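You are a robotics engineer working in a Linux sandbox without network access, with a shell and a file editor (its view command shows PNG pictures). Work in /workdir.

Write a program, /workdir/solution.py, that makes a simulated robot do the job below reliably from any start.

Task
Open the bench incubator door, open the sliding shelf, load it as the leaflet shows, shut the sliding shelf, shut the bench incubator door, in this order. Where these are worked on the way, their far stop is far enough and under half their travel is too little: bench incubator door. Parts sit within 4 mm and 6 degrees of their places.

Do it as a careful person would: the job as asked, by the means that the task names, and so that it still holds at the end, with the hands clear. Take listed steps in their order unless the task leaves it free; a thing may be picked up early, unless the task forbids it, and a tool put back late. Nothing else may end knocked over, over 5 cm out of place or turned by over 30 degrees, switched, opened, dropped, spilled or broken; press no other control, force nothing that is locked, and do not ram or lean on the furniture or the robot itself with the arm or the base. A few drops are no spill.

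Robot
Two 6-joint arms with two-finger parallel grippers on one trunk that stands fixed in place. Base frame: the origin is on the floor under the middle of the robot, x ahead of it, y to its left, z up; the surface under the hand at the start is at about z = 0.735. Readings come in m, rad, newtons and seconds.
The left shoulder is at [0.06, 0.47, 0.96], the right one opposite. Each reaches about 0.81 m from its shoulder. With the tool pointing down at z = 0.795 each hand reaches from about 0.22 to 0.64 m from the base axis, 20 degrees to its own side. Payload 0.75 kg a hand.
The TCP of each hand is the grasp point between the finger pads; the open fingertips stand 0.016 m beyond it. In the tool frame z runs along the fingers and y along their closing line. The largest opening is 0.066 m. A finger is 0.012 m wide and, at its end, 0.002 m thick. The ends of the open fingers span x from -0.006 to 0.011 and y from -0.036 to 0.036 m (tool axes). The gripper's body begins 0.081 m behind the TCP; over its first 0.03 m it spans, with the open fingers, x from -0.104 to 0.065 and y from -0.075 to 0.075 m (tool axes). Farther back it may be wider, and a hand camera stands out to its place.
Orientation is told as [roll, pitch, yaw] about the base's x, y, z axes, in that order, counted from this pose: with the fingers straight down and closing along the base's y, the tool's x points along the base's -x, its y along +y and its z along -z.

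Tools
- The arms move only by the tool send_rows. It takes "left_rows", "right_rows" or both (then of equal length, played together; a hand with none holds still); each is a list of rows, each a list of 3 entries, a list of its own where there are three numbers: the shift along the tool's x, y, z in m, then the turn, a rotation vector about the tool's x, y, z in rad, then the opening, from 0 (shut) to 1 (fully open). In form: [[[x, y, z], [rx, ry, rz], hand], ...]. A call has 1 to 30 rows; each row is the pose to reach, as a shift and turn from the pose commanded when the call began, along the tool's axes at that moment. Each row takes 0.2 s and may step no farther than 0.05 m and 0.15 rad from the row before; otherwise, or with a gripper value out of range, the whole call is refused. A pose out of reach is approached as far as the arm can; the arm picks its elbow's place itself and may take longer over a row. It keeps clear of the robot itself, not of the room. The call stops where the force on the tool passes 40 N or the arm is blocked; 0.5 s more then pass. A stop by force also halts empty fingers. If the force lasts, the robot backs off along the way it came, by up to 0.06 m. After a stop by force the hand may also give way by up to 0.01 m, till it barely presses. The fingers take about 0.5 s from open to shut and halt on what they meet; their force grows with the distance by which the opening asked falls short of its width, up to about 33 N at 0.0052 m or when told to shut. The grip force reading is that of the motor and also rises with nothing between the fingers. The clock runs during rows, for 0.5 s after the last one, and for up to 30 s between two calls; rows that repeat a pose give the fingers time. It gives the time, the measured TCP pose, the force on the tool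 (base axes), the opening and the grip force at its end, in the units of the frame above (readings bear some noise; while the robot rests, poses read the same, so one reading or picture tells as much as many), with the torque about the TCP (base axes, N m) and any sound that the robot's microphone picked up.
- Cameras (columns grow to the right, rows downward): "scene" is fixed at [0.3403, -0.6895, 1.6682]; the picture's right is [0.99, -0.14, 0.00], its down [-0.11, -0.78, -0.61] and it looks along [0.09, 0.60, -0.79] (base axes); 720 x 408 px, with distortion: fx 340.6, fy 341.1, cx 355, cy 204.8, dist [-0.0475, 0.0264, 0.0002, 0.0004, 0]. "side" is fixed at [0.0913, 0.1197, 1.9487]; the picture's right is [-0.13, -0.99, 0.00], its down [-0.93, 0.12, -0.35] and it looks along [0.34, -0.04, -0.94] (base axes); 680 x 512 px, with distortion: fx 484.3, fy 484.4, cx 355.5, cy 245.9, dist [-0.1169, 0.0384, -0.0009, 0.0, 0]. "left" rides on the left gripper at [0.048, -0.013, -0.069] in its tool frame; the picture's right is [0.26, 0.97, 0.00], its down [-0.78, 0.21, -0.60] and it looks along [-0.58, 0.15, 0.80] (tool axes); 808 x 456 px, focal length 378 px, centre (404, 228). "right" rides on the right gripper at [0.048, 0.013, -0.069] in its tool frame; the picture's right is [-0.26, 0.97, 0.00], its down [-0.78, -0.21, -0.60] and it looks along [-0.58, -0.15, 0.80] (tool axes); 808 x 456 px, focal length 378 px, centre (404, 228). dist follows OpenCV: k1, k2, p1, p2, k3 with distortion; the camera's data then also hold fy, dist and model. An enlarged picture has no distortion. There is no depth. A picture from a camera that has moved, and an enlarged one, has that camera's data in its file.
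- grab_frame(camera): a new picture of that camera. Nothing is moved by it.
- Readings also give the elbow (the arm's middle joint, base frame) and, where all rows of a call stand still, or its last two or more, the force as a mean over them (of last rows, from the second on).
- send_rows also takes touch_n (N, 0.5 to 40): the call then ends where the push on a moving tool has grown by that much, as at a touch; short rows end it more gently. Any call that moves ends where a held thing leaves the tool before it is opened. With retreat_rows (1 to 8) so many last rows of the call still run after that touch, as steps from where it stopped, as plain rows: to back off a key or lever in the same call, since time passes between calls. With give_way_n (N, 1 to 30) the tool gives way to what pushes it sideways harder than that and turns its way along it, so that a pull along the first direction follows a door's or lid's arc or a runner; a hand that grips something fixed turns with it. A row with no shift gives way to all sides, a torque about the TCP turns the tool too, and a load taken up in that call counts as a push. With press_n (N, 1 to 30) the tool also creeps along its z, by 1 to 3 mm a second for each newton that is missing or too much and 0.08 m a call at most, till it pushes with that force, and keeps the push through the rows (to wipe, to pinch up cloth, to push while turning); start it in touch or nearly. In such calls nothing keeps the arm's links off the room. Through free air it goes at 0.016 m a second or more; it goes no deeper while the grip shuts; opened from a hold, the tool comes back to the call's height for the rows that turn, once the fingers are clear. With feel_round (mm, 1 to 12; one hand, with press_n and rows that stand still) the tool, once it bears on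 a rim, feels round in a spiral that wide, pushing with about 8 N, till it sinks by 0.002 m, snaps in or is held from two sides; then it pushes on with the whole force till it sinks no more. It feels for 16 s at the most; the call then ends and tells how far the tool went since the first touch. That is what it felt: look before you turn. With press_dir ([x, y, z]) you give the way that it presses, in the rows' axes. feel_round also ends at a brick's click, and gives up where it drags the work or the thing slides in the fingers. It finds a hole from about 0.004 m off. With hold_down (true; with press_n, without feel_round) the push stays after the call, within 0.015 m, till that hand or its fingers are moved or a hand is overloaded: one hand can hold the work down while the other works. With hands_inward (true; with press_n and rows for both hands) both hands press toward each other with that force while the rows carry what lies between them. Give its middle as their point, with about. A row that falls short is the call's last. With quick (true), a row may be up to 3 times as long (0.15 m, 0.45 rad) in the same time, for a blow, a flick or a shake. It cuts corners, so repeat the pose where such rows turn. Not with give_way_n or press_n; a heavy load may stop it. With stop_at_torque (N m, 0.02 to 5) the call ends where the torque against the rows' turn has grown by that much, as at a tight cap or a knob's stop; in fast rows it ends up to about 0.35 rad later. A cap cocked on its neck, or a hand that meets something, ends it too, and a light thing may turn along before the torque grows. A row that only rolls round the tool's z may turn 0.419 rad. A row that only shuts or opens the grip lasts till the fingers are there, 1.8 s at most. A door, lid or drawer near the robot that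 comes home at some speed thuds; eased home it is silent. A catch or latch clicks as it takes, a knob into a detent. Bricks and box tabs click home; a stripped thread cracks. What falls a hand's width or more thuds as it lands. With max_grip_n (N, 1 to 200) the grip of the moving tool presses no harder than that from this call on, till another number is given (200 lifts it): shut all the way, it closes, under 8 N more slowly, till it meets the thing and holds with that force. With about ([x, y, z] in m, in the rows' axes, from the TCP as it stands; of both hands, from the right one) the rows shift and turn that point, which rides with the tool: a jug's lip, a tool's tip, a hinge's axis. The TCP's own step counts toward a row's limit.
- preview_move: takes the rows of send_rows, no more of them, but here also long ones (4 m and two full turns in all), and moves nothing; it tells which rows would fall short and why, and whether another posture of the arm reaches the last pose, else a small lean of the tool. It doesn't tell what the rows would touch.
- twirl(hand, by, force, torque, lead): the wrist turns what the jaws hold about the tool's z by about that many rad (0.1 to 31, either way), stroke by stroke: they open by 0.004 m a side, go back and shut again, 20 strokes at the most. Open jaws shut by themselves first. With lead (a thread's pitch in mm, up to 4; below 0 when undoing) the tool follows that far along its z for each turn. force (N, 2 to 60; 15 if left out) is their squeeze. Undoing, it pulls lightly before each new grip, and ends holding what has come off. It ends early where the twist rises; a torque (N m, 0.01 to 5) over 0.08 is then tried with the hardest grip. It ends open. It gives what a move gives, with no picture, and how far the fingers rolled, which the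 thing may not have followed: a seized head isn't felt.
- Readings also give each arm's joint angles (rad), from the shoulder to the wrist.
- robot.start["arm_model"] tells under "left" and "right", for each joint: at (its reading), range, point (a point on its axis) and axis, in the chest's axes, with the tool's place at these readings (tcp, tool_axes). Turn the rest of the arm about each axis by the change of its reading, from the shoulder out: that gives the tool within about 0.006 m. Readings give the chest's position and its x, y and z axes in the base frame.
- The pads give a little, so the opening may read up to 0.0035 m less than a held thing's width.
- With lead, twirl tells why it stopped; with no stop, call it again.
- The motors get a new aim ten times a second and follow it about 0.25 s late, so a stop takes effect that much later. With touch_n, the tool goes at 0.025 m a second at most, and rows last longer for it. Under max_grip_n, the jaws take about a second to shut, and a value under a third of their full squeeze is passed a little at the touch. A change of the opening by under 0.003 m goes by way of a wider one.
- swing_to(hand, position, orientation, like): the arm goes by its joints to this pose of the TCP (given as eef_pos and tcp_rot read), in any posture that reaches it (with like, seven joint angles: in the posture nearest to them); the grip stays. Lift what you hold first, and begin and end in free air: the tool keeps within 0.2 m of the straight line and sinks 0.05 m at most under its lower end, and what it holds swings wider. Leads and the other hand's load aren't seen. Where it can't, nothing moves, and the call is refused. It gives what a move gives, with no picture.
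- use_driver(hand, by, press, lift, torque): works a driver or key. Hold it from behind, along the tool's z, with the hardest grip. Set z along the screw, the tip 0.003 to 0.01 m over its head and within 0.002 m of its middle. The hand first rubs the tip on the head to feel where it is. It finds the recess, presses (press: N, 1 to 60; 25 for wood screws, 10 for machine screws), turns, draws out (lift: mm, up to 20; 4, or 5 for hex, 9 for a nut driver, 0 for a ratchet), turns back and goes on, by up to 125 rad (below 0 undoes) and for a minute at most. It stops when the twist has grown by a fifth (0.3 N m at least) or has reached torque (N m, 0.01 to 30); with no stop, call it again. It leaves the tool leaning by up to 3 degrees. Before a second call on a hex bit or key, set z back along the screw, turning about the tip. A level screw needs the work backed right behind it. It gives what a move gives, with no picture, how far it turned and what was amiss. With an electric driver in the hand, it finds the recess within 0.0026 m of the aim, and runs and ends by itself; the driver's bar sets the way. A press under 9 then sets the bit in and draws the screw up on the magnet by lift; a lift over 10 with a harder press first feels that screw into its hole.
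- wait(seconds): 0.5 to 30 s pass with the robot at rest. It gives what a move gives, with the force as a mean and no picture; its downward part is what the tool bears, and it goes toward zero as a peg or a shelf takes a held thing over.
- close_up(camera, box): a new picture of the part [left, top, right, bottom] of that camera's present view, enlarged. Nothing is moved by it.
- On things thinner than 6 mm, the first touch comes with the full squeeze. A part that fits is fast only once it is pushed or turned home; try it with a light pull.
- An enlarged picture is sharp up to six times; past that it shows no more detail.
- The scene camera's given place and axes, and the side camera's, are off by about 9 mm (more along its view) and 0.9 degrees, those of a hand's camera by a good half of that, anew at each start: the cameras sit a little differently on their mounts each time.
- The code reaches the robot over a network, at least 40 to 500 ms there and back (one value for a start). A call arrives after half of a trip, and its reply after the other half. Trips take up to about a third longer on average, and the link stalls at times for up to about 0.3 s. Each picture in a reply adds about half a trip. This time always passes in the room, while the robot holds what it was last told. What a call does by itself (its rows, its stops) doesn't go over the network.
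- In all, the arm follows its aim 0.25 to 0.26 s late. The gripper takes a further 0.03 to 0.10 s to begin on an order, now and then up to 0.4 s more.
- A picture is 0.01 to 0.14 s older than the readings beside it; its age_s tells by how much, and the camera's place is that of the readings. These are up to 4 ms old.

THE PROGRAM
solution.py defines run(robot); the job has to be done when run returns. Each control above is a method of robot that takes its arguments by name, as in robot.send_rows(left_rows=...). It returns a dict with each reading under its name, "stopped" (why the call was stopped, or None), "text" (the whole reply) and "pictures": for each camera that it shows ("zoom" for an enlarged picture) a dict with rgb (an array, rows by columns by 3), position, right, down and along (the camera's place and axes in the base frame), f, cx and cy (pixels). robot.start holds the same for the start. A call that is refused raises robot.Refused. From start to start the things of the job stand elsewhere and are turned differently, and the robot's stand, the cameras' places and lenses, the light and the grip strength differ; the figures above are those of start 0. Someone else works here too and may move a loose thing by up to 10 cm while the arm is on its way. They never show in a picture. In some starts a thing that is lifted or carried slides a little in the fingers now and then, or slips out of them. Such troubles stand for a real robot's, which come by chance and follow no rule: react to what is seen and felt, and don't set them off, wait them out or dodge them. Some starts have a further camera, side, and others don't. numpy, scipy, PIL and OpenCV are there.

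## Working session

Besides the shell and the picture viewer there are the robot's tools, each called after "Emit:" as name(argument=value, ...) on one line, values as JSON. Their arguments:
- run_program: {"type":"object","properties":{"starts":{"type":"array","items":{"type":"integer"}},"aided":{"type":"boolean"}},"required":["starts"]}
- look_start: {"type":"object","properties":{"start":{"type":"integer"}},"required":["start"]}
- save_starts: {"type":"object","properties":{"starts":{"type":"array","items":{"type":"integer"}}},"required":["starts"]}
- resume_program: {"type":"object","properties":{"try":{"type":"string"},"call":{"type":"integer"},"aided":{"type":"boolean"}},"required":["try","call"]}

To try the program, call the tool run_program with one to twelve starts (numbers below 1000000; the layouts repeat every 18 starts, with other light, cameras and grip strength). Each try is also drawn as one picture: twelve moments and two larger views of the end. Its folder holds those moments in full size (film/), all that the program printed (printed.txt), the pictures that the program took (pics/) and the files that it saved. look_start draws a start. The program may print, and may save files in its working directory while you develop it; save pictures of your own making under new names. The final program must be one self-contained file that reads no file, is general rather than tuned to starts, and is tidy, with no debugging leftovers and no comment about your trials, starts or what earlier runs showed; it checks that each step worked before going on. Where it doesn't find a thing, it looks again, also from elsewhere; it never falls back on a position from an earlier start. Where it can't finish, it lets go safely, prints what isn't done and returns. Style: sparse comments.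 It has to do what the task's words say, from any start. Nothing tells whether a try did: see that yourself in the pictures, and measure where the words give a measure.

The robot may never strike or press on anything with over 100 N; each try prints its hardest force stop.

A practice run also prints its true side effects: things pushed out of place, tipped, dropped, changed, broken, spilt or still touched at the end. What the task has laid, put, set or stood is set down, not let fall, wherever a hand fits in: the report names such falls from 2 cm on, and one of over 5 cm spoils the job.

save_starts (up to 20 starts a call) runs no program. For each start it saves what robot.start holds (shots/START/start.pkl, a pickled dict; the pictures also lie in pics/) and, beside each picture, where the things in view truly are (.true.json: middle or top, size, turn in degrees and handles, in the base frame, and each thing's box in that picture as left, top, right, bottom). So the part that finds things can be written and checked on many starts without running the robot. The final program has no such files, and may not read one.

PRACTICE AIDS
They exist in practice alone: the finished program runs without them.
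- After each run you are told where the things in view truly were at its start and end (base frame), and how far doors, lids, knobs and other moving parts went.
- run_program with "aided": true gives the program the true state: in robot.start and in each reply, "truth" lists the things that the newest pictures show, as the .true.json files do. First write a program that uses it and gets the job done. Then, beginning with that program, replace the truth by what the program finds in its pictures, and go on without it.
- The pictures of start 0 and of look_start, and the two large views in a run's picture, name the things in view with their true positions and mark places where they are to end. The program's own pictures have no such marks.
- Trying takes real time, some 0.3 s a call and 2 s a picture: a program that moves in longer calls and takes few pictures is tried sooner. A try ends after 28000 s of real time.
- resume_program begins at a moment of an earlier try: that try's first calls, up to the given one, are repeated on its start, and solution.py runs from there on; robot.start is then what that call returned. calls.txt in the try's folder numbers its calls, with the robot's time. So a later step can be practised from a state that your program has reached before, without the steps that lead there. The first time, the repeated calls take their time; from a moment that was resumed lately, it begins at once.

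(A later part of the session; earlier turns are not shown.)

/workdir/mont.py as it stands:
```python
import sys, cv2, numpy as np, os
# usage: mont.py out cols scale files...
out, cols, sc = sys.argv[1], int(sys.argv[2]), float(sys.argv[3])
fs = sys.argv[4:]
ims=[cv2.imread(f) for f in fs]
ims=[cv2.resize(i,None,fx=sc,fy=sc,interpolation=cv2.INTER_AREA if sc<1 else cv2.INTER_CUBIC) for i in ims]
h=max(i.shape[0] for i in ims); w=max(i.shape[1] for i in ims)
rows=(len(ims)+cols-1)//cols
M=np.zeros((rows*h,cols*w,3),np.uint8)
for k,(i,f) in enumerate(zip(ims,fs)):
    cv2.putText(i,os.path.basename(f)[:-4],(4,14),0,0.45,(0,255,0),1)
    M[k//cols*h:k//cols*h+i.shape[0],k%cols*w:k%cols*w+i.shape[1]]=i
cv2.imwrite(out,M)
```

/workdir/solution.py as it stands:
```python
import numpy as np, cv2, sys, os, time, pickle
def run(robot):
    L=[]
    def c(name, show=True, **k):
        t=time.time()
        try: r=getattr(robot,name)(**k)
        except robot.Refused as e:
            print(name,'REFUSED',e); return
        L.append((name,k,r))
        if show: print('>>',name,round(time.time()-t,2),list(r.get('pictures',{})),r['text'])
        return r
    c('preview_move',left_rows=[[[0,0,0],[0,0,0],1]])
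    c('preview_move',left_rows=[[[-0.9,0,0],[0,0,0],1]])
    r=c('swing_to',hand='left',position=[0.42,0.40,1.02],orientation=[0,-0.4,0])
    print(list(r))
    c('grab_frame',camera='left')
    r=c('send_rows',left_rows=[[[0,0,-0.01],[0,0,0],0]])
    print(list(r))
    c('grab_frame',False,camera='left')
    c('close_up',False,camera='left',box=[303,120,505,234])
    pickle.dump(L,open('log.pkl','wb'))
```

Emit:
run_program(starts=[16])

```text
start 16: the program ran to its end; ended at 6 s after 7 calls; force stops 0; side effects: none; picture: runs/003_start16/film.png
truly, at the start (base frame, m): bench incubator door middle [0.498, 0.011, 0.871], turned to 0.0 degrees (shut 0.0, open 150.0); sliding shelf middle [0.628, -0.003, 0.824], slid to 0.0 (shut 0.0, open 0.235); orange-capped flask middle [0.324, 0.404, 0.772], turned -87.0 degrees; blue-capped flask middle [0.332, 0.318, 0.772], turned -106.0 degrees; orange-capped flask middle [0.339, 0.233, 0.772], turned -96.0 degrees; blue-capped flask middle [0.442, 0.405, 0.772], turned -91.0 degrees; blue-capped flask middle [0.452, 0.325, 0.772], turned -84.0 degrees; orange-capped flask middle [0.453, 0.245, 0.772], turned -94.0 degrees; dish carrier middle [0.349, -0.07, 0.752], turned -177.0 degrees; small culture dish middle [0.575, -0.325, 0.741], turned -36.0 degrees; small culture dish middle [0.579, -0.227, 0.741], turned -50.0 degrees; small culture dish middle [0.455, -0.338, 0.741], turned 146.0 degrees; small culture dish middle [0.309, -0.5, 0.741], turned 104.0 degrees; wick pan middle [0.418, 0.095, 0.747], turned -160.0 degrees; temperature logger middle [0.485, -0.062, 0.745], turned -102.0 degrees
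truly, at the end (base frame, m): bench incubator door middle [0.498, 0.011, 0.871], turned to 0.0 degrees (shut 0.0, open 150.0); sliding shelf middle [0.628, -0.003, 0.824], slid to 0.0 (shut 0.0, open 0.235); orange-capped flask middle [0.324, 0.404, 0.772], turned -87.0 degrees; blue-capped flask middle [0.332, 0.318, 0.772], turned -106.0 degrees; orange-capped flask middle [0.339, 0.233, 0.772], turned -96.0 degrees; blue-capped flask middle [0.442, 0.405, 0.772], turned -91.0 degrees; blue-capped flask middle [0.452, 0.325, 0.772], turned -84.0 degrees; orange-capped flask middle [0.453, 0.245, 0.772], turned -94.0 degrees; dish carrier middle [0.349, -0.07, 0.752], turned -177.0 degrees; small culture dish middle [0.575, -0.325, 0.741], turned -36.0 degrees; small culture dish middle [0.579, -0.227, 0.741], turned -50.0 degrees; small culture dish middle [0.455, -0.338, 0.741], turned 146.0 degrees; small culture dish middle [0.309, -0.5, 0.741], turned 104.0 degrees; wick pan middle [0.418, 0.095, 0.747], turned -160.0 degrees; temperature logger middle [0.485, -0.062, 0.745], turned -102.0 degrees; light switch rocker middle [0.45, 0.645, 1.193], turned to 7.0 degrees (shut -7.0, open 7.0)
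truly, parts that move: bench incubator door turns from 0 (shut) to 150 (open) degrees: 0 at the start, 0 to 0 on the way, 0 at the end; sliding shelf slides from 0 (shut) to 235 (open) mm: 0 at the start, 0 to 0 on the way, 0 at the end; light switch rocker turns from -7 (shut) to 7 (open) degrees: 7 at the start, 7 to 7 on the way, 7 at the end
 would fall short: row 1 (row 1: the arm is stretched; short by 0.767 m and 0.0 rad; no clear posture reaches the last pose from here)
>> swing_to 0.84 [] time_s: 2.7
left_eef_pos: [0.4206, 0.3976, 1.0099]
left_tcp_rot: [0.003, -0.368, 0.0]
left_wrist_force: [12.0, -4.6, 3.2]
left_ft_torque: [0.01, 0.42, 0.08]
left_opening: 0.0659
left_gripper_force: 0.0
left_joint angles: [0.248, -0.176, 0.0, 1.979, -0.11, 0.984, 0.293]
left_elbow: [0.0655, 0.4701, 1.2649]
right_eef_pos: [0.3194, -0.153, 1.0293]
right_tcp_rot: [-0.009, 0.009, 0.002]
right_wrist_force: [-2.3, -3.1, -2.7]
right_ft_torque: [0.27, -0.28, 0.01]
right_opening: 0.0661
right_gripper_force: 0.1
right_joint angles: [0.885, 0.18, 0.0, 1.442, 0.0, 1.532, 0.883]
right_elbow: [0.1328, -0.3844, 1.2447]
chest position: [0.0001, 0.0, 0.9599]
chest axes: [[1.0, 0.0001, 0.0], [-0.0001, 1.0, 0.0], [0.0, 0.0, 1.0]]
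['stopped', 'text', 'time_s', 'left_eef_pos', 'left_tcp_rot', 'left_wrist_force', 'left_ft_torque', 'left_opening', 'left_gripper_force', 'left_joint angles', 'left_elbow', 'right_eef_pos', 'right_tcp_rot', 'right_wrist_force', 'right_ft_torque', 'right_opening', 'right_gripper_force', 'right_joint angles', 'right_elbow', 'chest position', 'chest axes', 'pictures']
>> grab_frame 1.25 ['left'] taken
>> send_rows 0.83 [] time_s: 5.0
left_eef_pos: [0.4162, 0.4004, 1.0158]
left_tcp_rot: [0.005, -0.368, 0.002]
left_wrist_force: [4.1, -1.4, -5.6]
left_ft_torque: [-0.02, -0.29, -0.01]
left_opening: 0.0002
left_gripper_force: 22.4
left_joint angles: [0.244, -0.197, 0.0, 1.981, -0.112, 1.004, 0.29]
left_elbow: [0.0612, 0.4685, 1.2651]
right_eef_pos: [0.3194, -0.153, 1.0294]
right_tcp_rot: [-0.009, 0.009, 0.002]
right_wrist_force: [-2.1, -1.9, -2.2]
right_ft_torque: [0.19, -0.29, 0.0]
right_opening: 0.0661
right_gripper_force: 0.0
right_joint angles: [0.885, 0.18, 0.0, 1.442, 0.002, 1.532, 0.883]
right_elbow: [0.1328, -0.3844, 1.2447]
left joints allow a turn about the tool's z of: [3.316, -2.618]
chest position: [0.0001, 0.0, 0.9599]
chest axes: [[1.0, 0.0, 0.0], [0.0, 1.0, 0.0], [0.0, 0.0, 1.0]]
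['stopped', 'text', 'time_s', 'left_eef_pos', 'left_tcp_rot', 'left_wrist_force', 'left_ft_torque', 'left_opening', 'left_gripper_force', 'left_joint angles', 'left_elbow', 'right_eef_pos', 'right_tcp_rot', 'right_wrist_force', 'right_ft_torque', 'right_opening', 'right_gripper_force', 'right_joint angles', 'right_elbow', "left joints allow a turn about the tool's z of", 'chest position', 'chest axes', 'pictures']
```

```bash
cd /workdir; head -8 runs/003_start16/printed.txt; cat runs/003_start16/calls.txt; ls runs/003_start16/pics; python3 mont.py v/a.png 2 1 $(ls runs/003_start16/pics/*.png | tail -3) runs/003_start16/film/11*
```

```text
>> preview_move 0.19 [] every row is in reach
>> preview_move 0.31 [] left hand would fall short: row 1 (row 1: the arm is stretched; short by 0.767 m and 0.0 rad; no clear posture reaches the last pose from here)
>> swing_to 0.84 [] time_s: 2.7
left_eef_pos: [0.4206, 0.3976, 1.0099]
left_tcp_rot: [0.003, -0.368, 0.0]
left_wrist_force: [12.0, -4.6, 3.2]
left_ft_torque: [0.01, 0.42, 0.08]
left_opening: 0.0659
1 0.3 s preview_move
2 0.7 s preview_move
3 2.7 s swing_to
4 3.1 s grab_frame
5 5.0 s send_rows
6 5.4 s grab_frame
7 6.0 s close_up
000_left.json
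000_left.png
000_right.json
000_right.png
000_scene.json
000_scene.png
000_side.json
000_side.png
004_left.json
004_left.png
006_left.json
006_left.png
008_zoom.json
008_zoom.png
```

View /workdir/v/a.png

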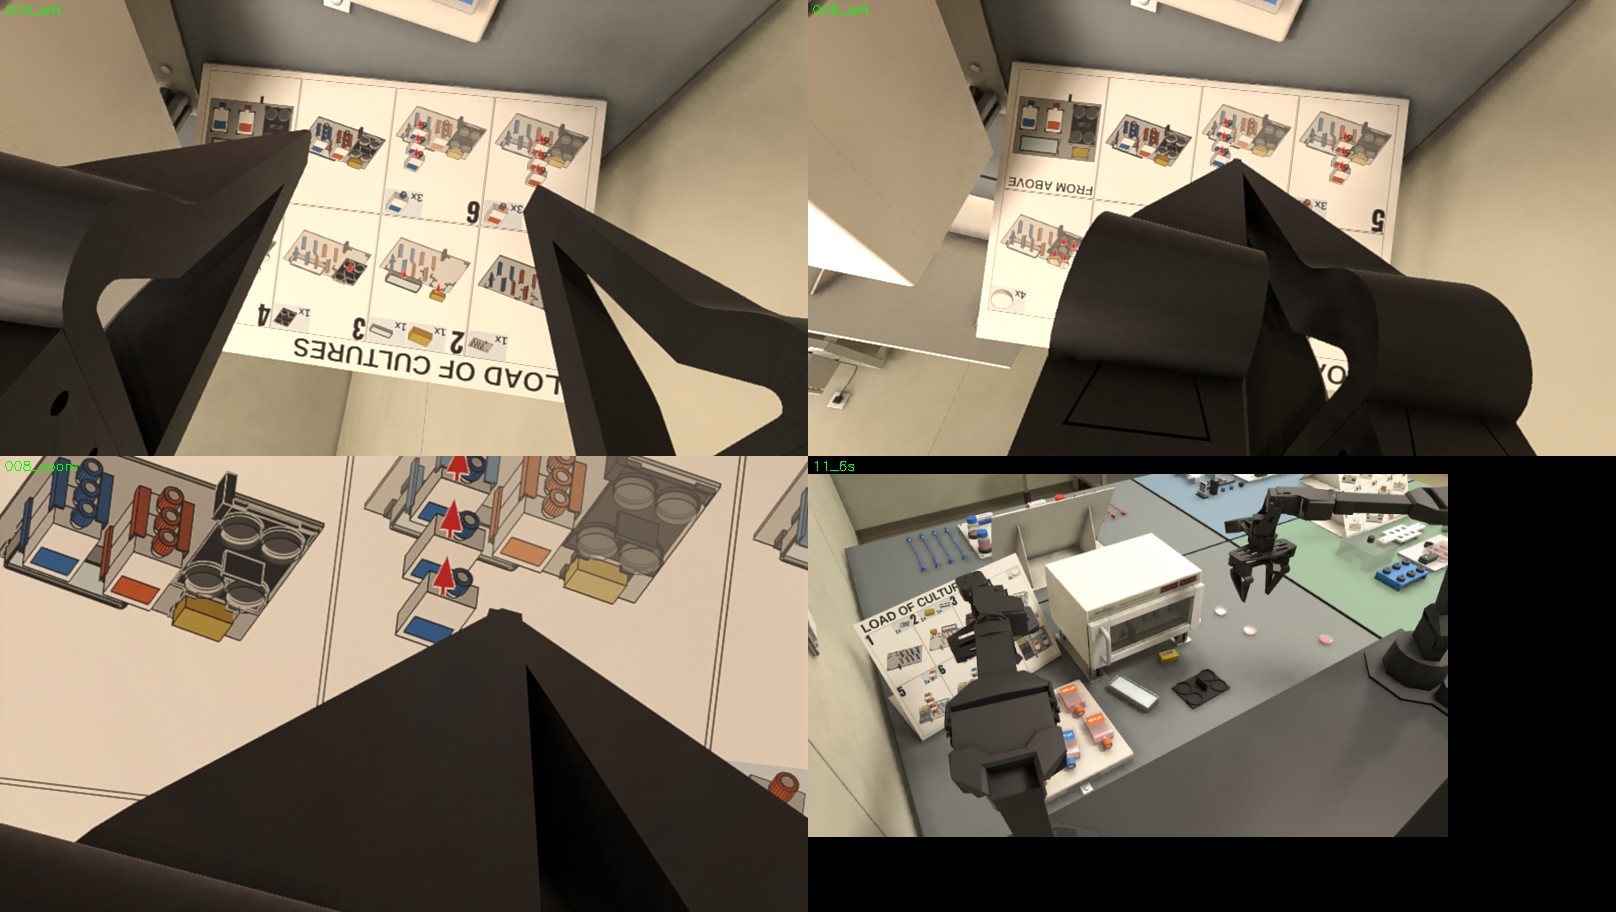

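```bash
cd /workdir; mkdir -p exp; cat > exp/base.py <<'E'
import numpy as np, cv2, sys, os, time, pickle
from scipy.spatial.transform import Rotation as Rot
DOWN = np.diag([-1.0, 1.0, -1.0])
J6 = [0, 1, 3, 4, 5, 6]
def rv(v): return cv2.Rodrigues(np.asarray(v, float).reshape(3, 1))[0]
def logr(R): return Rot.from_matrix(R).as_rotvec()
def pose(R=None, p=(0, 0, 0)):
    T = np.eye(4)
    if R is not None: T[:3, :3] = R
    T[:3, 3] = p
    return T
def inv(T): return pose(T[:3, :3].T, -T[:3, :3].T @ T[:3, 3])
def rpy(a): return Rot.from_euler('xyz', a).as_matrix() @ DOWN
def to_rpy(R): return Rot.from_matrix(R @ DOWN).as_euler('xyz')
def read_pose(r, h): return pose(rpy(r[h + '_tcp_rot']), r[h + '_eef_pos'])
def cam_pose(p): return pose(Rot.from_matrix(np.c_[p['right'], p['down'], p['along']]).as_matrix(), p['position'])
class Kin:
    def __init__(s, start, h):
        m = start['arm_model'][h]
        c = np.array(start['chest position'])
        s.at = np.array(m['at'])[J6]; s.rng = np.array(m['range'])[J6]
        s.pt = np.array(m['point'])[J6] + c
        s.ax = np.array(m['axis'])[J6]; s.ax /= np.linalg.norm(s.ax, axis=1)[:, None]
        s.T0 = pose(Rot.from_matrix(np.array(m['tool_axes']).T).as_matrix(), np.array(m['tcp']) + c)
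    def chain(s, q):
        T = np.eye(4); P = []; A = []
        for p, a, d in zip(s.pt, s.ax, q - s.at):
            P.append(T[:3, :3] @ p + T[:3, 3]); A.append(T[:3, :3] @ a)
            R = rv(a * d); T = T @ pose(R, p - R @ p)
        return T @ s.T0, np.array(P), np.array(A)
    def fk(s, q): return s.chain(q)[0]
    def ik(s, T, q):
        q = np.array(q, float)
        for _ in range(40):
            F, P, A = s.chain(q)
            e = np.r_[T[:3, 3] - F[:3, 3], logr(T[:3, :3] @ F[:3, :3].T)]
            if np.abs(e).max() < 1e-6: return q
            J = np.r_[np.cross(A, F[:3, 3] - P).T, A.T]
            d = np.linalg.solve(J.T @ J + 1e-6 * np.eye(6), J.T @ e)
            q += d * min(1, 0.4 / np.abs(d).max())
        return None
class Bot:
    def __init__(s, robot):
        s.robot = robot; s.log = []; s.r = robot.start
        s.cmd = {h: read_pose(s.r, h) for h in ('left', 'right')}
        s.grip = {'left': 1.0, 'right': 1.0}
        s.kin = {h: Kin(robot.start, h) for h in ('left', 'right')} if 'arm_model' in robot.start else None
    def call(s, name, **k):
        r = getattr(s.robot, name)(**k)
        if 'time_s' in r: s.r = r
        s.log.append(dict(name=name, args=k, reply=r, read=s.r if r is s.r else {a: b for a, b in s.r.items() if a != 'pictures'}, cmd=dict(s.cmd)))
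        if r.get('stopped'): print('STOP', len(s.log), r['stopped'])
        return r
    def q(s, h): return np.array(s.r[h + '_joint angles'])[J6]
    def swing(s, h, T):
        s.cmd[h] = T
        return s.call('swing_to', hand=h, position=T[:3, 3].tolist(), orientation=to_rpy(T[:3, :3]).tolist())
    def rows(s, h, Ts, grip=None, **k):
        if grip is not None: s.grip[h] = grip
        for i in range(0, len(Ts), 30):
            C = inv(s.cmd[h]); part = Ts[i:i + 30]
            rows = [[(C @ T)[:3, 3].tolist(), logr((C @ T)[:3, :3]).tolist(), s.grip[h]] for T in part]
            s.cmd[h] = part[-1]
            r = s.call('send_rows', **{h + '_rows': rows}, **k)
            if r['stopped']: break
        return r
    def move(s, h, T, grip=None, step=0.03, hold=0, **k):
        C = s.cmd[h]; w = logr(T[:3, :3] @ C[:3, :3].T); d = T[:3, 3] - C[:3, 3]
        n = int(max(np.linalg.norm(d) / step, np.linalg.norm(w) / 0.12)) + 1
        return s.rows(h, [pose(rv(w * t) @ C[:3, :3], C[:3, 3] + d * t) for t in np.arange(1, n + 1) / n] + [T] * hold, grip, **k)
    def pic(s, h): return s.call('grab_frame', camera=h)['pictures'][h]
    def zoom(s, h, box): return s.call('close_up', camera=h, box=box)['pictures']['zoom']
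    def save(s): pickle.dump((s.robot.start, s.log), open('log.pkl', 'wb'))
E
cat > exp/e1.py <<'E'
def run(robot):
    b = Bot(robot); rng = np.random.default_rng(1)
    try:
        b.swing('right', pose(rpy([0, 0, 0]), [0.33, -0.35, 1.05]))
        b.swing('left', pose(rpy([0, -0.3, 0]), [0.40, 0.38, 1.02]))
        for g in (1, 0.75, 0.5, 0.25, 0, 1):
            b.move('left', b.cmd['left'], g, hold=2); b.pic('left')
        n = 0
        while n < 45:
            p = rng.uniform([0.25, 0.12, 0.90], [0.52, 0.47, 1.12])
            if (p[0] > 0.38 or p[1] < 0.3) and p[2] < 1.02: continue
            yaw = rng.uniform(-1.8, 1.8)
            T = pose(rv([*rng.uniform(-0.5, 0.5, 2), 0]) @ rpy([0, 0, yaw]), p)
            C = T @ inv(read_pose(robot.start, 'left')) @ cam_pose(robot.start['pictures']['left'])
            ok = 0
            for t in ([0.62, 0.42, 0.82], [0.39, 0.34, 0.78]):
                v = (inv(C) @ np.r_[t, 1])[:3]
                ok += v[2] > 0 and abs(v[0] / v[2]) < 0.7 and -0.5 < v[1] / v[2] < 0.1
            q = b.kin['left'].ik(T, b.kin['left'].at)
            if not ok or q is None or np.any(q < b.kin['left'].rng[:, 0] + 0.15) or np.any(q > b.kin['left'].rng[:, 1] - 0.15): continue
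            if (T @ [0, 0, -0.2, 1])[1] > 0.5: continue
            b.move('left', T, hold=1); b.pic('left'); n += 1
        T = pose(rpy([0, -0.3, 0]), [0.48, 0.40, 1.0])
        b.move('left', T, hold=1); b.pic('left')
        for ax in (1, 2, 0):
            for d in (2, 4, 7, 10, 8, 6, 3, 0):
                D = T.copy(); D[ax, 3] += d * 1e-3
                b.move('left', D, hold=1); b.pic('left')
    finally:
        b.save()
E
cat exp/base.py exp/e1.py > solution.py
```

```text
(no output)
```

Emit:
run_program(starts=[0,10,6], aided=true)

```text
start 0: the program ran to its end; ended at 184 s after 154 calls; force stops 0; side effects: none; picture: runs/004_start0/film.png
truly, at the start (base frame, m): bench incubator door middle [0.498, 0.061, 0.871], turned to 0.0 degrees (shut 0.0, open 150.0); sliding shelf middle [0.628, 0.047, 0.824], slid to 0.0 (shut 0.0, open 0.235); orange-capped flask middle [0.323, 0.455, 0.772], turned -87.0 degrees; blue-capped flask middle [0.328, 0.37, 0.772], turned -99.0 degrees; orange-capped flask middle [0.32, 0.29, 0.772], turned -87.0 degrees; blue-capped flask middle [0.456, 0.45, 0.772], turned -93.0 degrees; blue-capped flask middle [0.45, 0.359, 0.772], turned -83.0 degrees; orange-capped flask middle [0.451, 0.285, 0.772], turned -90.0 degrees; dish carrier middle [0.42, 0.028, 0.752], turned -25.0 degrees; small culture dish middle [0.272, -0.085, 0.741], turned 65.0 degrees; small culture dish middle [0.38, -0.363, 0.741], turned 80.0 degrees; small culture dish middle [0.301, 0.07, 0.741], turned 87.0 degrees; small culture dish middle [0.276, -0.324, 0.741], turned 25.0 degrees; wick pan middle [0.494, -0.253, 0.747], turned -172.0 degrees; temperature logger middle [0.423, -0.456, 0.745], turned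 -116.0 degrees
truly, at the end (base frame, m): bench incubator door middle [0.498, 0.061, 0.871], turned to 0.0 degrees (shut 0.0, open 150.0); sliding shelf middle [0.628, 0.047, 0.824], slid to 0.0 (shut 0.0, open 0.235); orange-capped flask middle [0.323, 0.455, 0.772], turned -87.0 degrees; blue-capped flask middle [0.328, 0.37, 0.772], turned -99.0 degrees; orange-capped flask middle [0.32, 0.29, 0.772], turned -87.0 degrees; blue-capped flask middle [0.456, 0.45, 0.772], turned -93.0 degrees; blue-capped flask middle [0.45, 0.359, 0.772], turned -83.0 degrees; orange-capped flask middle [0.451, 0.285, 0.772], turned -90.0 degrees; dish carrier middle [0.42, 0.028, 0.752], turned -25.0 degrees; small culture dish middle [0.272, -0.085, 0.741], turned 65.0 degrees; small culture dish middle [0.38, -0.363, 0.741], turned 80.0 degrees; small culture dish middle [0.301, 0.07, 0.741], turned 87.0 degrees; small culture dish middle [0.276, -0.324, 0.741], turned 25.0 degrees; wick pan middle [0.494, -0.253, 0.747], turned -172.0 degrees; temperature logger middle [0.423, -0.456, 0.745], turned -116.0 degrees; leaflet middle [0.672, 0.482, 0.868], turned -87.0 degrees
truly, parts that move: bench incubator door turns from 0 (shut) to 150 (open) degrees: 0 at the start, 0 to 0 on the way, 0 at the end; sliding shelf slides from 0 (shut) to 235 (open) mm: 0 at the start, 0 to 0 on the way, 0 at the end; light switch rocker turns from -7 (shut) to 7 (open) degrees: 7 at the start, 7 to 7 on the way, 7 at the end

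start 10: the program ran to its end; ended at 173 s after 154 calls; force stops 0; side effects: none; picture: runs/004_start10/film.png
truly, at the start (base frame, m): bench incubator door middle [0.498, 0.061, 0.871], turned to 0.0 degrees (shut 0.0, open 150.0); sliding shelf middle [0.628, 0.047, 0.824], slid to 0.0 (shut 0.0, open 0.235); orange-capped flask middle [0.324, 0.454, 0.772], turned -87.0 degrees; blue-capped flask middle [0.332, 0.371, 0.772], turned -75.0 degrees; orange-capped flask middle [0.324, 0.285, 0.772], turned -88.0 degrees; blue-capped flask middle [0.449, 0.442, 0.772], turned -91.0 degrees; blue-capped flask middle [0.455, 0.353, 0.772], turned -89.0 degrees; orange-capped flask middle [0.451, 0.285, 0.772], turned -90.0 degrees; dish carrier middle [0.337, 0.088, 0.752], turned -172.0 degrees; small culture dish middle [0.293, -0.036, 0.741], turned -20.0 degrees; small culture dish middle [0.605, -0.411, 0.741], turned 14.0 degrees; small culture dish middle [0.393, -0.037, 0.741], turned -65.0 degrees; small culture dish middle [0.378, -0.304, 0.741], turned -33.0 degrees; wick pan middle [0.387, -0.205, 0.747], turned 19.0 degrees; temperature logger middle [0.523, -0.172, 0.745], turned 84.0 degrees; leaflet middle [0.64, 0.458, 0.868], turned -86.0 degrees
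truly, at the end (base frame, m): bench incubator door middle [0.498, 0.061, 0.871], turned to 0.0 degrees (shut 0.0, open 150.0); sliding shelf middle [0.628, 0.047, 0.824], slid to 0.0 (shut 0.0, open 0.235); orange-capped flask middle [0.324, 0.454, 0.772], turned -87.0 degrees; blue-capped flask middle [0.332, 0.371, 0.772], turned -75.0 degrees; orange-capped flask middle [0.324, 0.285, 0.772], turned -88.0 degrees; blue-capped flask middle [0.449, 0.442, 0.772], turned -91.0 degrees; blue-capped flask middle [0.455, 0.353, 0.772], turned -89.0 degrees; orange-capped flask middle [0.451, 0.285, 0.772], turned -90.0 degrees; dish carrier middle [0.337, 0.088, 0.752], turned -172.0 degrees; small culture dish middle [0.293, -0.036, 0.741], turned -20.0 degrees; small culture dish middle [0.605, -0.411, 0.741], turned 14.0 degrees; small culture dish middle [0.393, -0.037, 0.741], turned -65.0 degrees; small culture dish middle [0.378, -0.304, 0.741], turned -33.0 degrees; wick pan middle [0.387, -0.205, 0.747], turned 19.0 degrees; temperature logger middle [0.523, -0.172, 0.745], turned 84.0 degrees; leaflet middle [0.64, 0.458, 0.868], turned -86.0 degrees
truly, parts that move: bench incubator door turns from 0 (shut) to 150 (open) degrees: 0 at the start, 0 to 0 on the way, 0 at the end; sliding shelf slides from 0 (shut) to 235 (open) mm: 0 at the start, 0 to 0 on the way, 0 at the end; light switch rocker turns from -7 (shut) to 7 (open) degrees: 7 at the start, 7 to 7 on the way, 7 at the end

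start 6: the program ran to its end; ended at 171 s after 154 calls; force stops 0; side effects: none; picture: runs/004_start6/film.png
truly, at the start (base frame, m): bench incubator door middle [0.498, 0.061, 0.871], turned to 0.0 degrees (shut 0.0, open 150.0); sliding shelf middle [0.628, 0.047, 0.824], slid to 0.0 (shut 0.0, open 0.235); orange-capped flask middle [0.327, 0.449, 0.772], turned -93.0 degrees; blue-capped flask middle [0.324, 0.371, 0.772], turned -94.0 degrees; orange-capped flask middle [0.304, 0.294, 0.772], turned -102.0 degrees; blue-capped flask middle [0.446, 0.451, 0.772], turned -93.0 degrees; blue-capped flask middle [0.452, 0.369, 0.772], turned -86.0 degrees; orange-capped flask middle [0.48, 0.296, 0.772], turned -95.0 degrees; dish carrier middle [0.463, 0.064, 0.752], turned -71.0 degrees; small culture dish middle [0.368, -0.074, 0.741], turned -3.0 degrees; small culture dish middle [0.541, -0.282, 0.741], turned 65.0 degrees; small culture dish middle [0.593, -0.17, 0.741], turned -50.0 degrees; small culture dish middle [0.298, -0.4, 0.741], turned -136.0 degrees; wick pan middle [0.459, -0.166, 0.747], turned -171.0 degrees; temperature logger middle [0.363, -0.307, 0.745], turned -48.0 degrees; leaflet middle [0.707, 0.473, 0.868], turned -82.0 degrees
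truly, at the end (base frame, m): bench incubator door middle [0.498, 0.061, 0.871], turned to 0.0 degrees (shut 0.0, open 150.0); sliding shelf middle [0.628, 0.047, 0.824], slid to 0.0 (shut 0.0, open 0.235); orange-capped flask middle [0.327, 0.449, 0.772], turned -93.0 degrees; blue-capped flask middle [0.324, 0.371, 0.772], turned -94.0 degrees; orange-capped flask middle [0.304, 0.294, 0.772], turned -102.0 degrees; blue-capped flask middle [0.446, 0.451, 0.772], turned -93.0 degrees; blue-capped flask middle [0.452, 0.369, 0.772], turned -86.0 degrees; orange-capped flask middle [0.48, 0.296, 0.772], turned -95.0 degrees; dish carrier middle [0.463, 0.064, 0.752], turned -71.0 degrees; small culture dish middle [0.368, -0.074, 0.741], turned -3.0 degrees; small culture dish middle [0.541, -0.282, 0.741], turned 65.0 degrees; small culture dish middle [0.593, -0.17, 0.741], turned -50.0 degrees; small culture dish middle [0.298, -0.4, 0.741], turned -136.0 degrees; wick pan middle [0.459, -0.166, 0.747], turned -171.0 degrees; temperature logger middle [0.363, -0.307, 0.745], turned -48.0 degrees; leaflet middle [0.707, 0.473, 0.868], turned -82.0 degrees
truly, parts that move: bench incubator door turns from 0 (shut) to 150 (open) degrees: 0 at the start, 0 to 0 on the way, 0 at the end; sliding shelf slides from 0 (shut) to 235 (open) mm: 0 at the start, 0 to 0 on the way, 0 at the end; light switch rocker turns from -7 (shut) to 7 (open) degrees: 7 at the start, 7 to 7 on the way, 7 at the end
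```

```bash
cd /workdir; ls -la --time-style=full-iso runs/*/log.pkl runs/*/solution.py; df -h /workdir | tail -1; du -sh runs
```

```text
-rw-r--r-- 1 agent agent      522 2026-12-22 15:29:36.566433295 +0000 runs/002_start1/solution.py
-rw-r--r-- 1 agent agent  3321822 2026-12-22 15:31:23.336987390 +0000 runs/003_start16/log.pkl
-rw-r--r-- 1 agent agent      847 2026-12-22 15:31:17.332661754 +0000 runs/003_start16/solution.py
-rw-r--r-- 1 agent agent 88799462 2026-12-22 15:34:39.435174935 +0000 runs/004_start0/log.pkl
-rw-r--r-- 1 agent agent     5398 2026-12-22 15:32:23.570668537 +0000 runs/004_start0/solution.py
-rw-r--r-- 1 agent agent 88799657 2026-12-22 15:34:38.811174963 +0000 runs/004_start10/log.pkl
-rw-r--r-- 1 agent agent     5398 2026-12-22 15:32:23.074432519 +0000 runs/004_start10/solution.py
-rw-r--r-- 1 agent agent 88793764 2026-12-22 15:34:36.087175085 +0000 runs/004_start6/log.pkl
-rw-r--r-- 1 agent agent     5398 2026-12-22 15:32:23.430063336 +0000 runs/004_start6/solution.py
/dev/vda        252G  1.9G   80G   3% /
390M	runs
```

```bash
cd /workdir; ls runs/004_start0/pics | sed -n 9,16p; python3 mont.py v/a.png 4 0.6 $(ls runs/004_start0/pics/*left.png | sed -n 8,23p)
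cat > exp/an1.py <<'E'
from base import *
np.set_printoptions(precision=2,suppress=True,linewidth=170)
for s in (0,10):
    st,L=pickle.load(open(f'../runs/004_start{s}/log.pkl','rb'))
    K=Kin(st,'left')
    print(inv(read_pose(st,'left'))@cam_pose(st['pictures']['left'])*1000)
    qp=None
    for i,e in enumerate(L):
        if e['name']=='send_rows' and (i<40 or i>104) and s==0:
            q=np.array(e['reply']['left_joint angles'])[J6]
            Tr=read_pose(e['reply'],'left')
            qr=K.ik(Tr,q); qc=K.ik(e['cmd']['left'],q)
            F=K.fk(q)
            print(i,'fkerr',(F[:3,3]-Tr[:3,3])*1e3,'q-qc',(q-qc)*1e3,'dqc',None if qp is None else ((qc-qp)*1e3).round(),(Tr[:3,3]-e['cmd']['left'][:3,3])*1e3)
            qp=qc
E
cd exp; python3 an1.py
```

```text
004_left.json
004_left.png
007_left.json
007_left.png
009_left.json
009_left.png
011_left.json
011_left.png
[[ 256.64 -775.03 -577.46   47.09]
 [ 966.51  206.24  152.73  -13.2 ]
 [   0.73 -597.32  802.    -69.71]
 [   0.      0.      0.   1000.  ]]
2 fkerr [-0.1   0.42 -0.08] q-qc [-1.17 26.46 -0.02  7.99  4.67 -0.07] dqc None [ 0.3 -1.5 -9.6]
4 fkerr [-0.01  0.44 -0.19] q-qc [-1.17 26.46  0.98  2.99  1.67 -0.07] dqc [ 0.  0.  0. -0. -0.  0.] [ 0.8 -0.8 -9.6]
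6 fkerr [ 0.15  0.31 -0.27] q-qc [-1.17 26.46  0.98  1.99  1.67 -0.07] dqc [ 0. -0. -0. -0.  0.  0.] [ 0.7 -0.5 -9.5]
8 fkerr [ 0.18 -0.31  0.47] q-qc [ 0.83 24.46  0.98 -0.01  1.67 -0.07] dqc [-0. -0. -0.  0.  0. -0.] [ 0.5 -0.2 -9.5]
10 fkerr [ 0.01  0.53 -0.27] q-qc [-1.17 24.46  2.98  2.99  1.67 -0.07] dqc [ 0.  0.  0. -0. -0.  0.] [ 0.2 -0.7 -9.5]
12 fkerr [ 0.06  0.29 -0.26] q-qc [-1.17 24.46  2.98  1.99  1.67 -2.07] dqc [ 0. -0.  0. -0.  0.  0.] [ 0.2 -0.3 -9.5]
14 fkerr [ 0.29 -0.06 -0.07] q-qc [ 3.5  24.17 -6.5  -7.74 -0.3   5.28] dqc [-300.  -59.  260.  509.   12. -668.] [ 1.37  0.35 -5.3 ]
16 fkerr [ 0.   -0.31  0.05] q-qc [  2.85   1.68  25.2   -5.43 -13.14  -2.86] dqc [ 638.  472. -866.  -90.  832.  245.] [-1.83  1.29 -7.58]
18 fkerr [-0.06 -0.2  -0.25] q-qc [-3.   30.68  3.78  0.05  2.13 -9.58] dqc [   1. -200.   79.   63. -387.  810.] [  3.74  -1.13 -12.98]
20 fkerr [-0.05 -0.23 -0.04] q-qc [-3.82 15.81  2.89  4.83 -2.05  0.63] dqc [-367. -266.  378.  -46.  282.  -64.] [ 2.07 -0.36 -4.18]
22 fkerr [ 0.25  0.3  -0.48] q-qc [-4.64  8.3  13.62  0.18  4.39  1.11] dqc [  290.   500.  -538.  -514.   109. -1400.] [-1.46  2.39 -5.47]
24 fkerr [-0.25 -0.21  0.18] q-qc [-0.92  5.59 11.61  4.23 -1.63 -2.87] dqc [ 506.  137. -119. -177. -157. 2558.] [-0.69  1.22 -5.96]
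26 fkerr [-0.07 -0.23 -0.03] q-qc [ 7.45 23.43 -0.6  -7.51 -8.91  5.13] dqc [-846. -744.  771.  695. -310.   65.] [ 3.89 -1.27 -6.51]
28 fkerr [-0.15  0.4   0.28] q-qc [ 1.66 16.6   3.65 -0.32  2.09  5.68] dqc [   22.   391.  -288.  -683.  -208. -2483.] [ 0.26 -1.03 -8.38]
30 fkerr [-0.02  0.04 -0.15] q-qc [-3.47 25.67 -5.23 -1.22  3.4  -7.18] dqc [ 406. -325.  515.  178.   56. 2109.] [ 1.7   0.09 -4.79]
32 fkerr [-0.28 -0.14  0.15] q-qc [ 2.36 -1.52 24.77 -5.13 -7.2   7.65] dqc [ -299.   392.  -730.    18.    27. -1711.] [-2.68  1.15 -7.66]
34 fkerr [-0.17  0.19  0.06] q-qc [-2.07 -0.04  4.15 -1.85 -5.78 -2.47] dqc [ 124.   36.  239.  -42.  355. 1001.] [ 0.65  0.76 -1.3 ]
36 fkerr [-0.11  0.02 -0.27] q-qc [ 0.55 29.92 17.39  4.79  8.34 -2.99] dqc [ -62. -189. -102.   14. -454.  324.] [ -0.8   -0.75 -19.39]
38 fkerr [-0.44  0.04 -0.64] q-qc [-0.38 22.93  0.02  2.83  0.42  8.15] dqc [ 153. -312.  726. -171. -411. -796.] [ 0.56 -0.43 -6.62]
106 fkerr [ 0.22  0.68 -0.56] q-qc [ 1.62 33.48  6.35 -2.2  -2.89  4.59] dqc [-390.  413. -535.  286.  209. -122.] [ -0.3  -1.  -15.7]
108 fkerr [-0.33  0.59 -0.29] q-qc [ 1.98 32.64  6.89 -3.96 -2.27  5.56] dqc [-5. -1.  1.  2. -1. -6.] [  0.   -0.7 -15.8]
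110 fkerr [ 0.2  -0.26  0.02] q-qc [ 5.03 32.33  4.78 -2.62 -3.38  7.54] dqc [-8. -2.  2.  3. -1. -9.] [  0.   -1.5 -15.2]
112 fkerr [ 0.03 -0.11 -0.58] q-qc [ 3.11 33.94  4.76 -3.3  -2.52  3.55] dqc [-8. -2.  2.  3. -1. -9.] [  0.2  -0.7 -15.3]
114 fkerr [0.04 0.27 0.04] q-qc [-1.28 31.87  6.09 -1.51 -3.09  1.54] dqc [ 5.  1. -1. -2.  1.  6.] [  0.1   0.5 -15.5]
116 fkerr [ 0.03 -0.16 -0.4 ] q-qc [-2.66 30.78  8.47  0.27 -3.67 -1.46] dqc [ 5.  1. -1. -2.  1.  6.] [ -0.4   1.3 -15.4]
118 fkerr [ 0.08 -0.39 -0.5 ] q-qc [-3.7  29.06 10.61  2.92 -4.58 -3.43] dqc [ 8.  2. -2. -3.  1.  9.] [ -0.9   1.6 -15.3]
120 fkerr [ 0.18  0.23 -0.46] q-qc [-3.72 27.28 12.86  1.56 -5.53 -1.36] dqc [ 8.  2. -2. -3.  1.  9.] [ -1.4   1.3 -15.3]
122 fkerr [-0.04  0.55  0.23] q-qc [-3.72 26.68 16.92  1.32 -5.98 -0.89] dqc [-0. -1. -5.  0.  6. -0.] [ -2.1   1.2 -17.1]
124 fkerr [ 0.5  -0.35  0.17] q-qc [-1.72 28.05 16.02  1.1  -4.44 -0.41] dqc [-0. -1. -5.  0.  6. -0.] [ -2.7   1.3 -17.4]
126 fkerr [ 0.05 -0.14 -0.49] q-qc [-1.72 30.02 16.75  0.76 -3.12  0.29] dqc [-0. -2. -8.  0. 10. -1.] [ -2.5   1.2 -17.9]
128 fkerr [-0.15 -0.08 -0.06] q-qc [-1.72 29.9  21.59  0.44 -5.82  0.99] dqc [-0. -2. -8.  0. 10. -1.] [ -2.9   1.3 -19.8]
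130 fkerr [-0.03 -0.18  0.02] q-qc [-1.72 28.66 14.36  0.65  0.64  0.52] dqc [ 0.  1.  5. -0. -6.  0.] [ -2.5   1.3 -17.2]
132 fkerr [ 0.19 -0.28 -0.23] q-qc [-1.72 27.38  9.16  0.87  0.11  0.06] dqc [ 0.  1.  5. -0. -6.  0.] [ -1.4   1.1 -14.6]
134 fkerr [-0.33  0.07  0.01] q-qc [-1.72 23.37  5.46  1.21 -1.21 -0.65] dqc [  0.   2.   8.  -0. -10.   1.] [  0.1   0.5 -11.8]
136 fkerr [-0.12 -0.22  0.41] q-qc [-1.72 21.28  2.86  1.56  0.47 -1.36] dqc [  0.   2.   8.  -0. -10.   1.] [  0.1   0.7 -10.5]
138 fkerr [-0.64 -0.12 -0.28] q-qc [-0.69 15.01 12.75  1.16 -1.08 -0.09] dqc [-1.  6. -8.  0.  2. -1.] [ -1.9   0.7 -10.5]
140 fkerr [-0.18  0.52  0.21] q-qc [-1.67  8.73 18.69  0.76 -2.68  1.17] dqc [-1.  6. -8.  0.  2. -1.] [ -3.7   0.8 -10.3]
142 fkerr [0.11 0.23 0.26] q-qc [-0.16 -0.69 18.68  0.17 -5.16  3.04] dqc [ -2.   9. -12.   1.   2.  -2.] [-3.9  0.5 -6.2]
144 fkerr [ 0.22 -0.27 -0.28] q-qc [ 1.33 -1.12 21.79 -0.41 -7.73  2.89] dqc [ -1.   9. -12.   1.   3.  -2.] [-4.4  0.5 -6.4]
146 fkerr [ 0.03 -0.33 -0.54] q-qc [ 0.34  5.17 13.71 -0.02 -5.    1.66] dqc [ 1. -6.  8. -0. -2.  1.] [-2.4  0.6 -6.2]
148 fkerr [ 0.03 -0.33 -0.54] q-qc [-0.66 11.45  5.67  0.37 -3.32  0.42] dqc [ 1. -6.  8. -0. -2.  1.] [-0.4  0.6 -6.2]
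150 fkerr [ 0.34 -0.28 -0.05] q-qc [-2.18 20.87  3.71  0.96 -1.88 -1.46] dqc [ 2. -9. 12. -1. -2.  2.] [ -0.1   1.  -10.1]
152 fkerr [ 0.31  0.29 -0.6 ] q-qc [-3.72 30.28  4.86  1.56 -1.53 -1.36] dqc [ 2. -9. 12. -1. -2.  2.] [ -0.1   1.  -13.9]
[[ 256.73 -774.58 -578.03   48.34]
 [ 966.48  206.57  152.45  -11.67]
 [   1.32 -597.79  801.65  -69.48]
 [   0.      0.      0.   1000.  ]]
```

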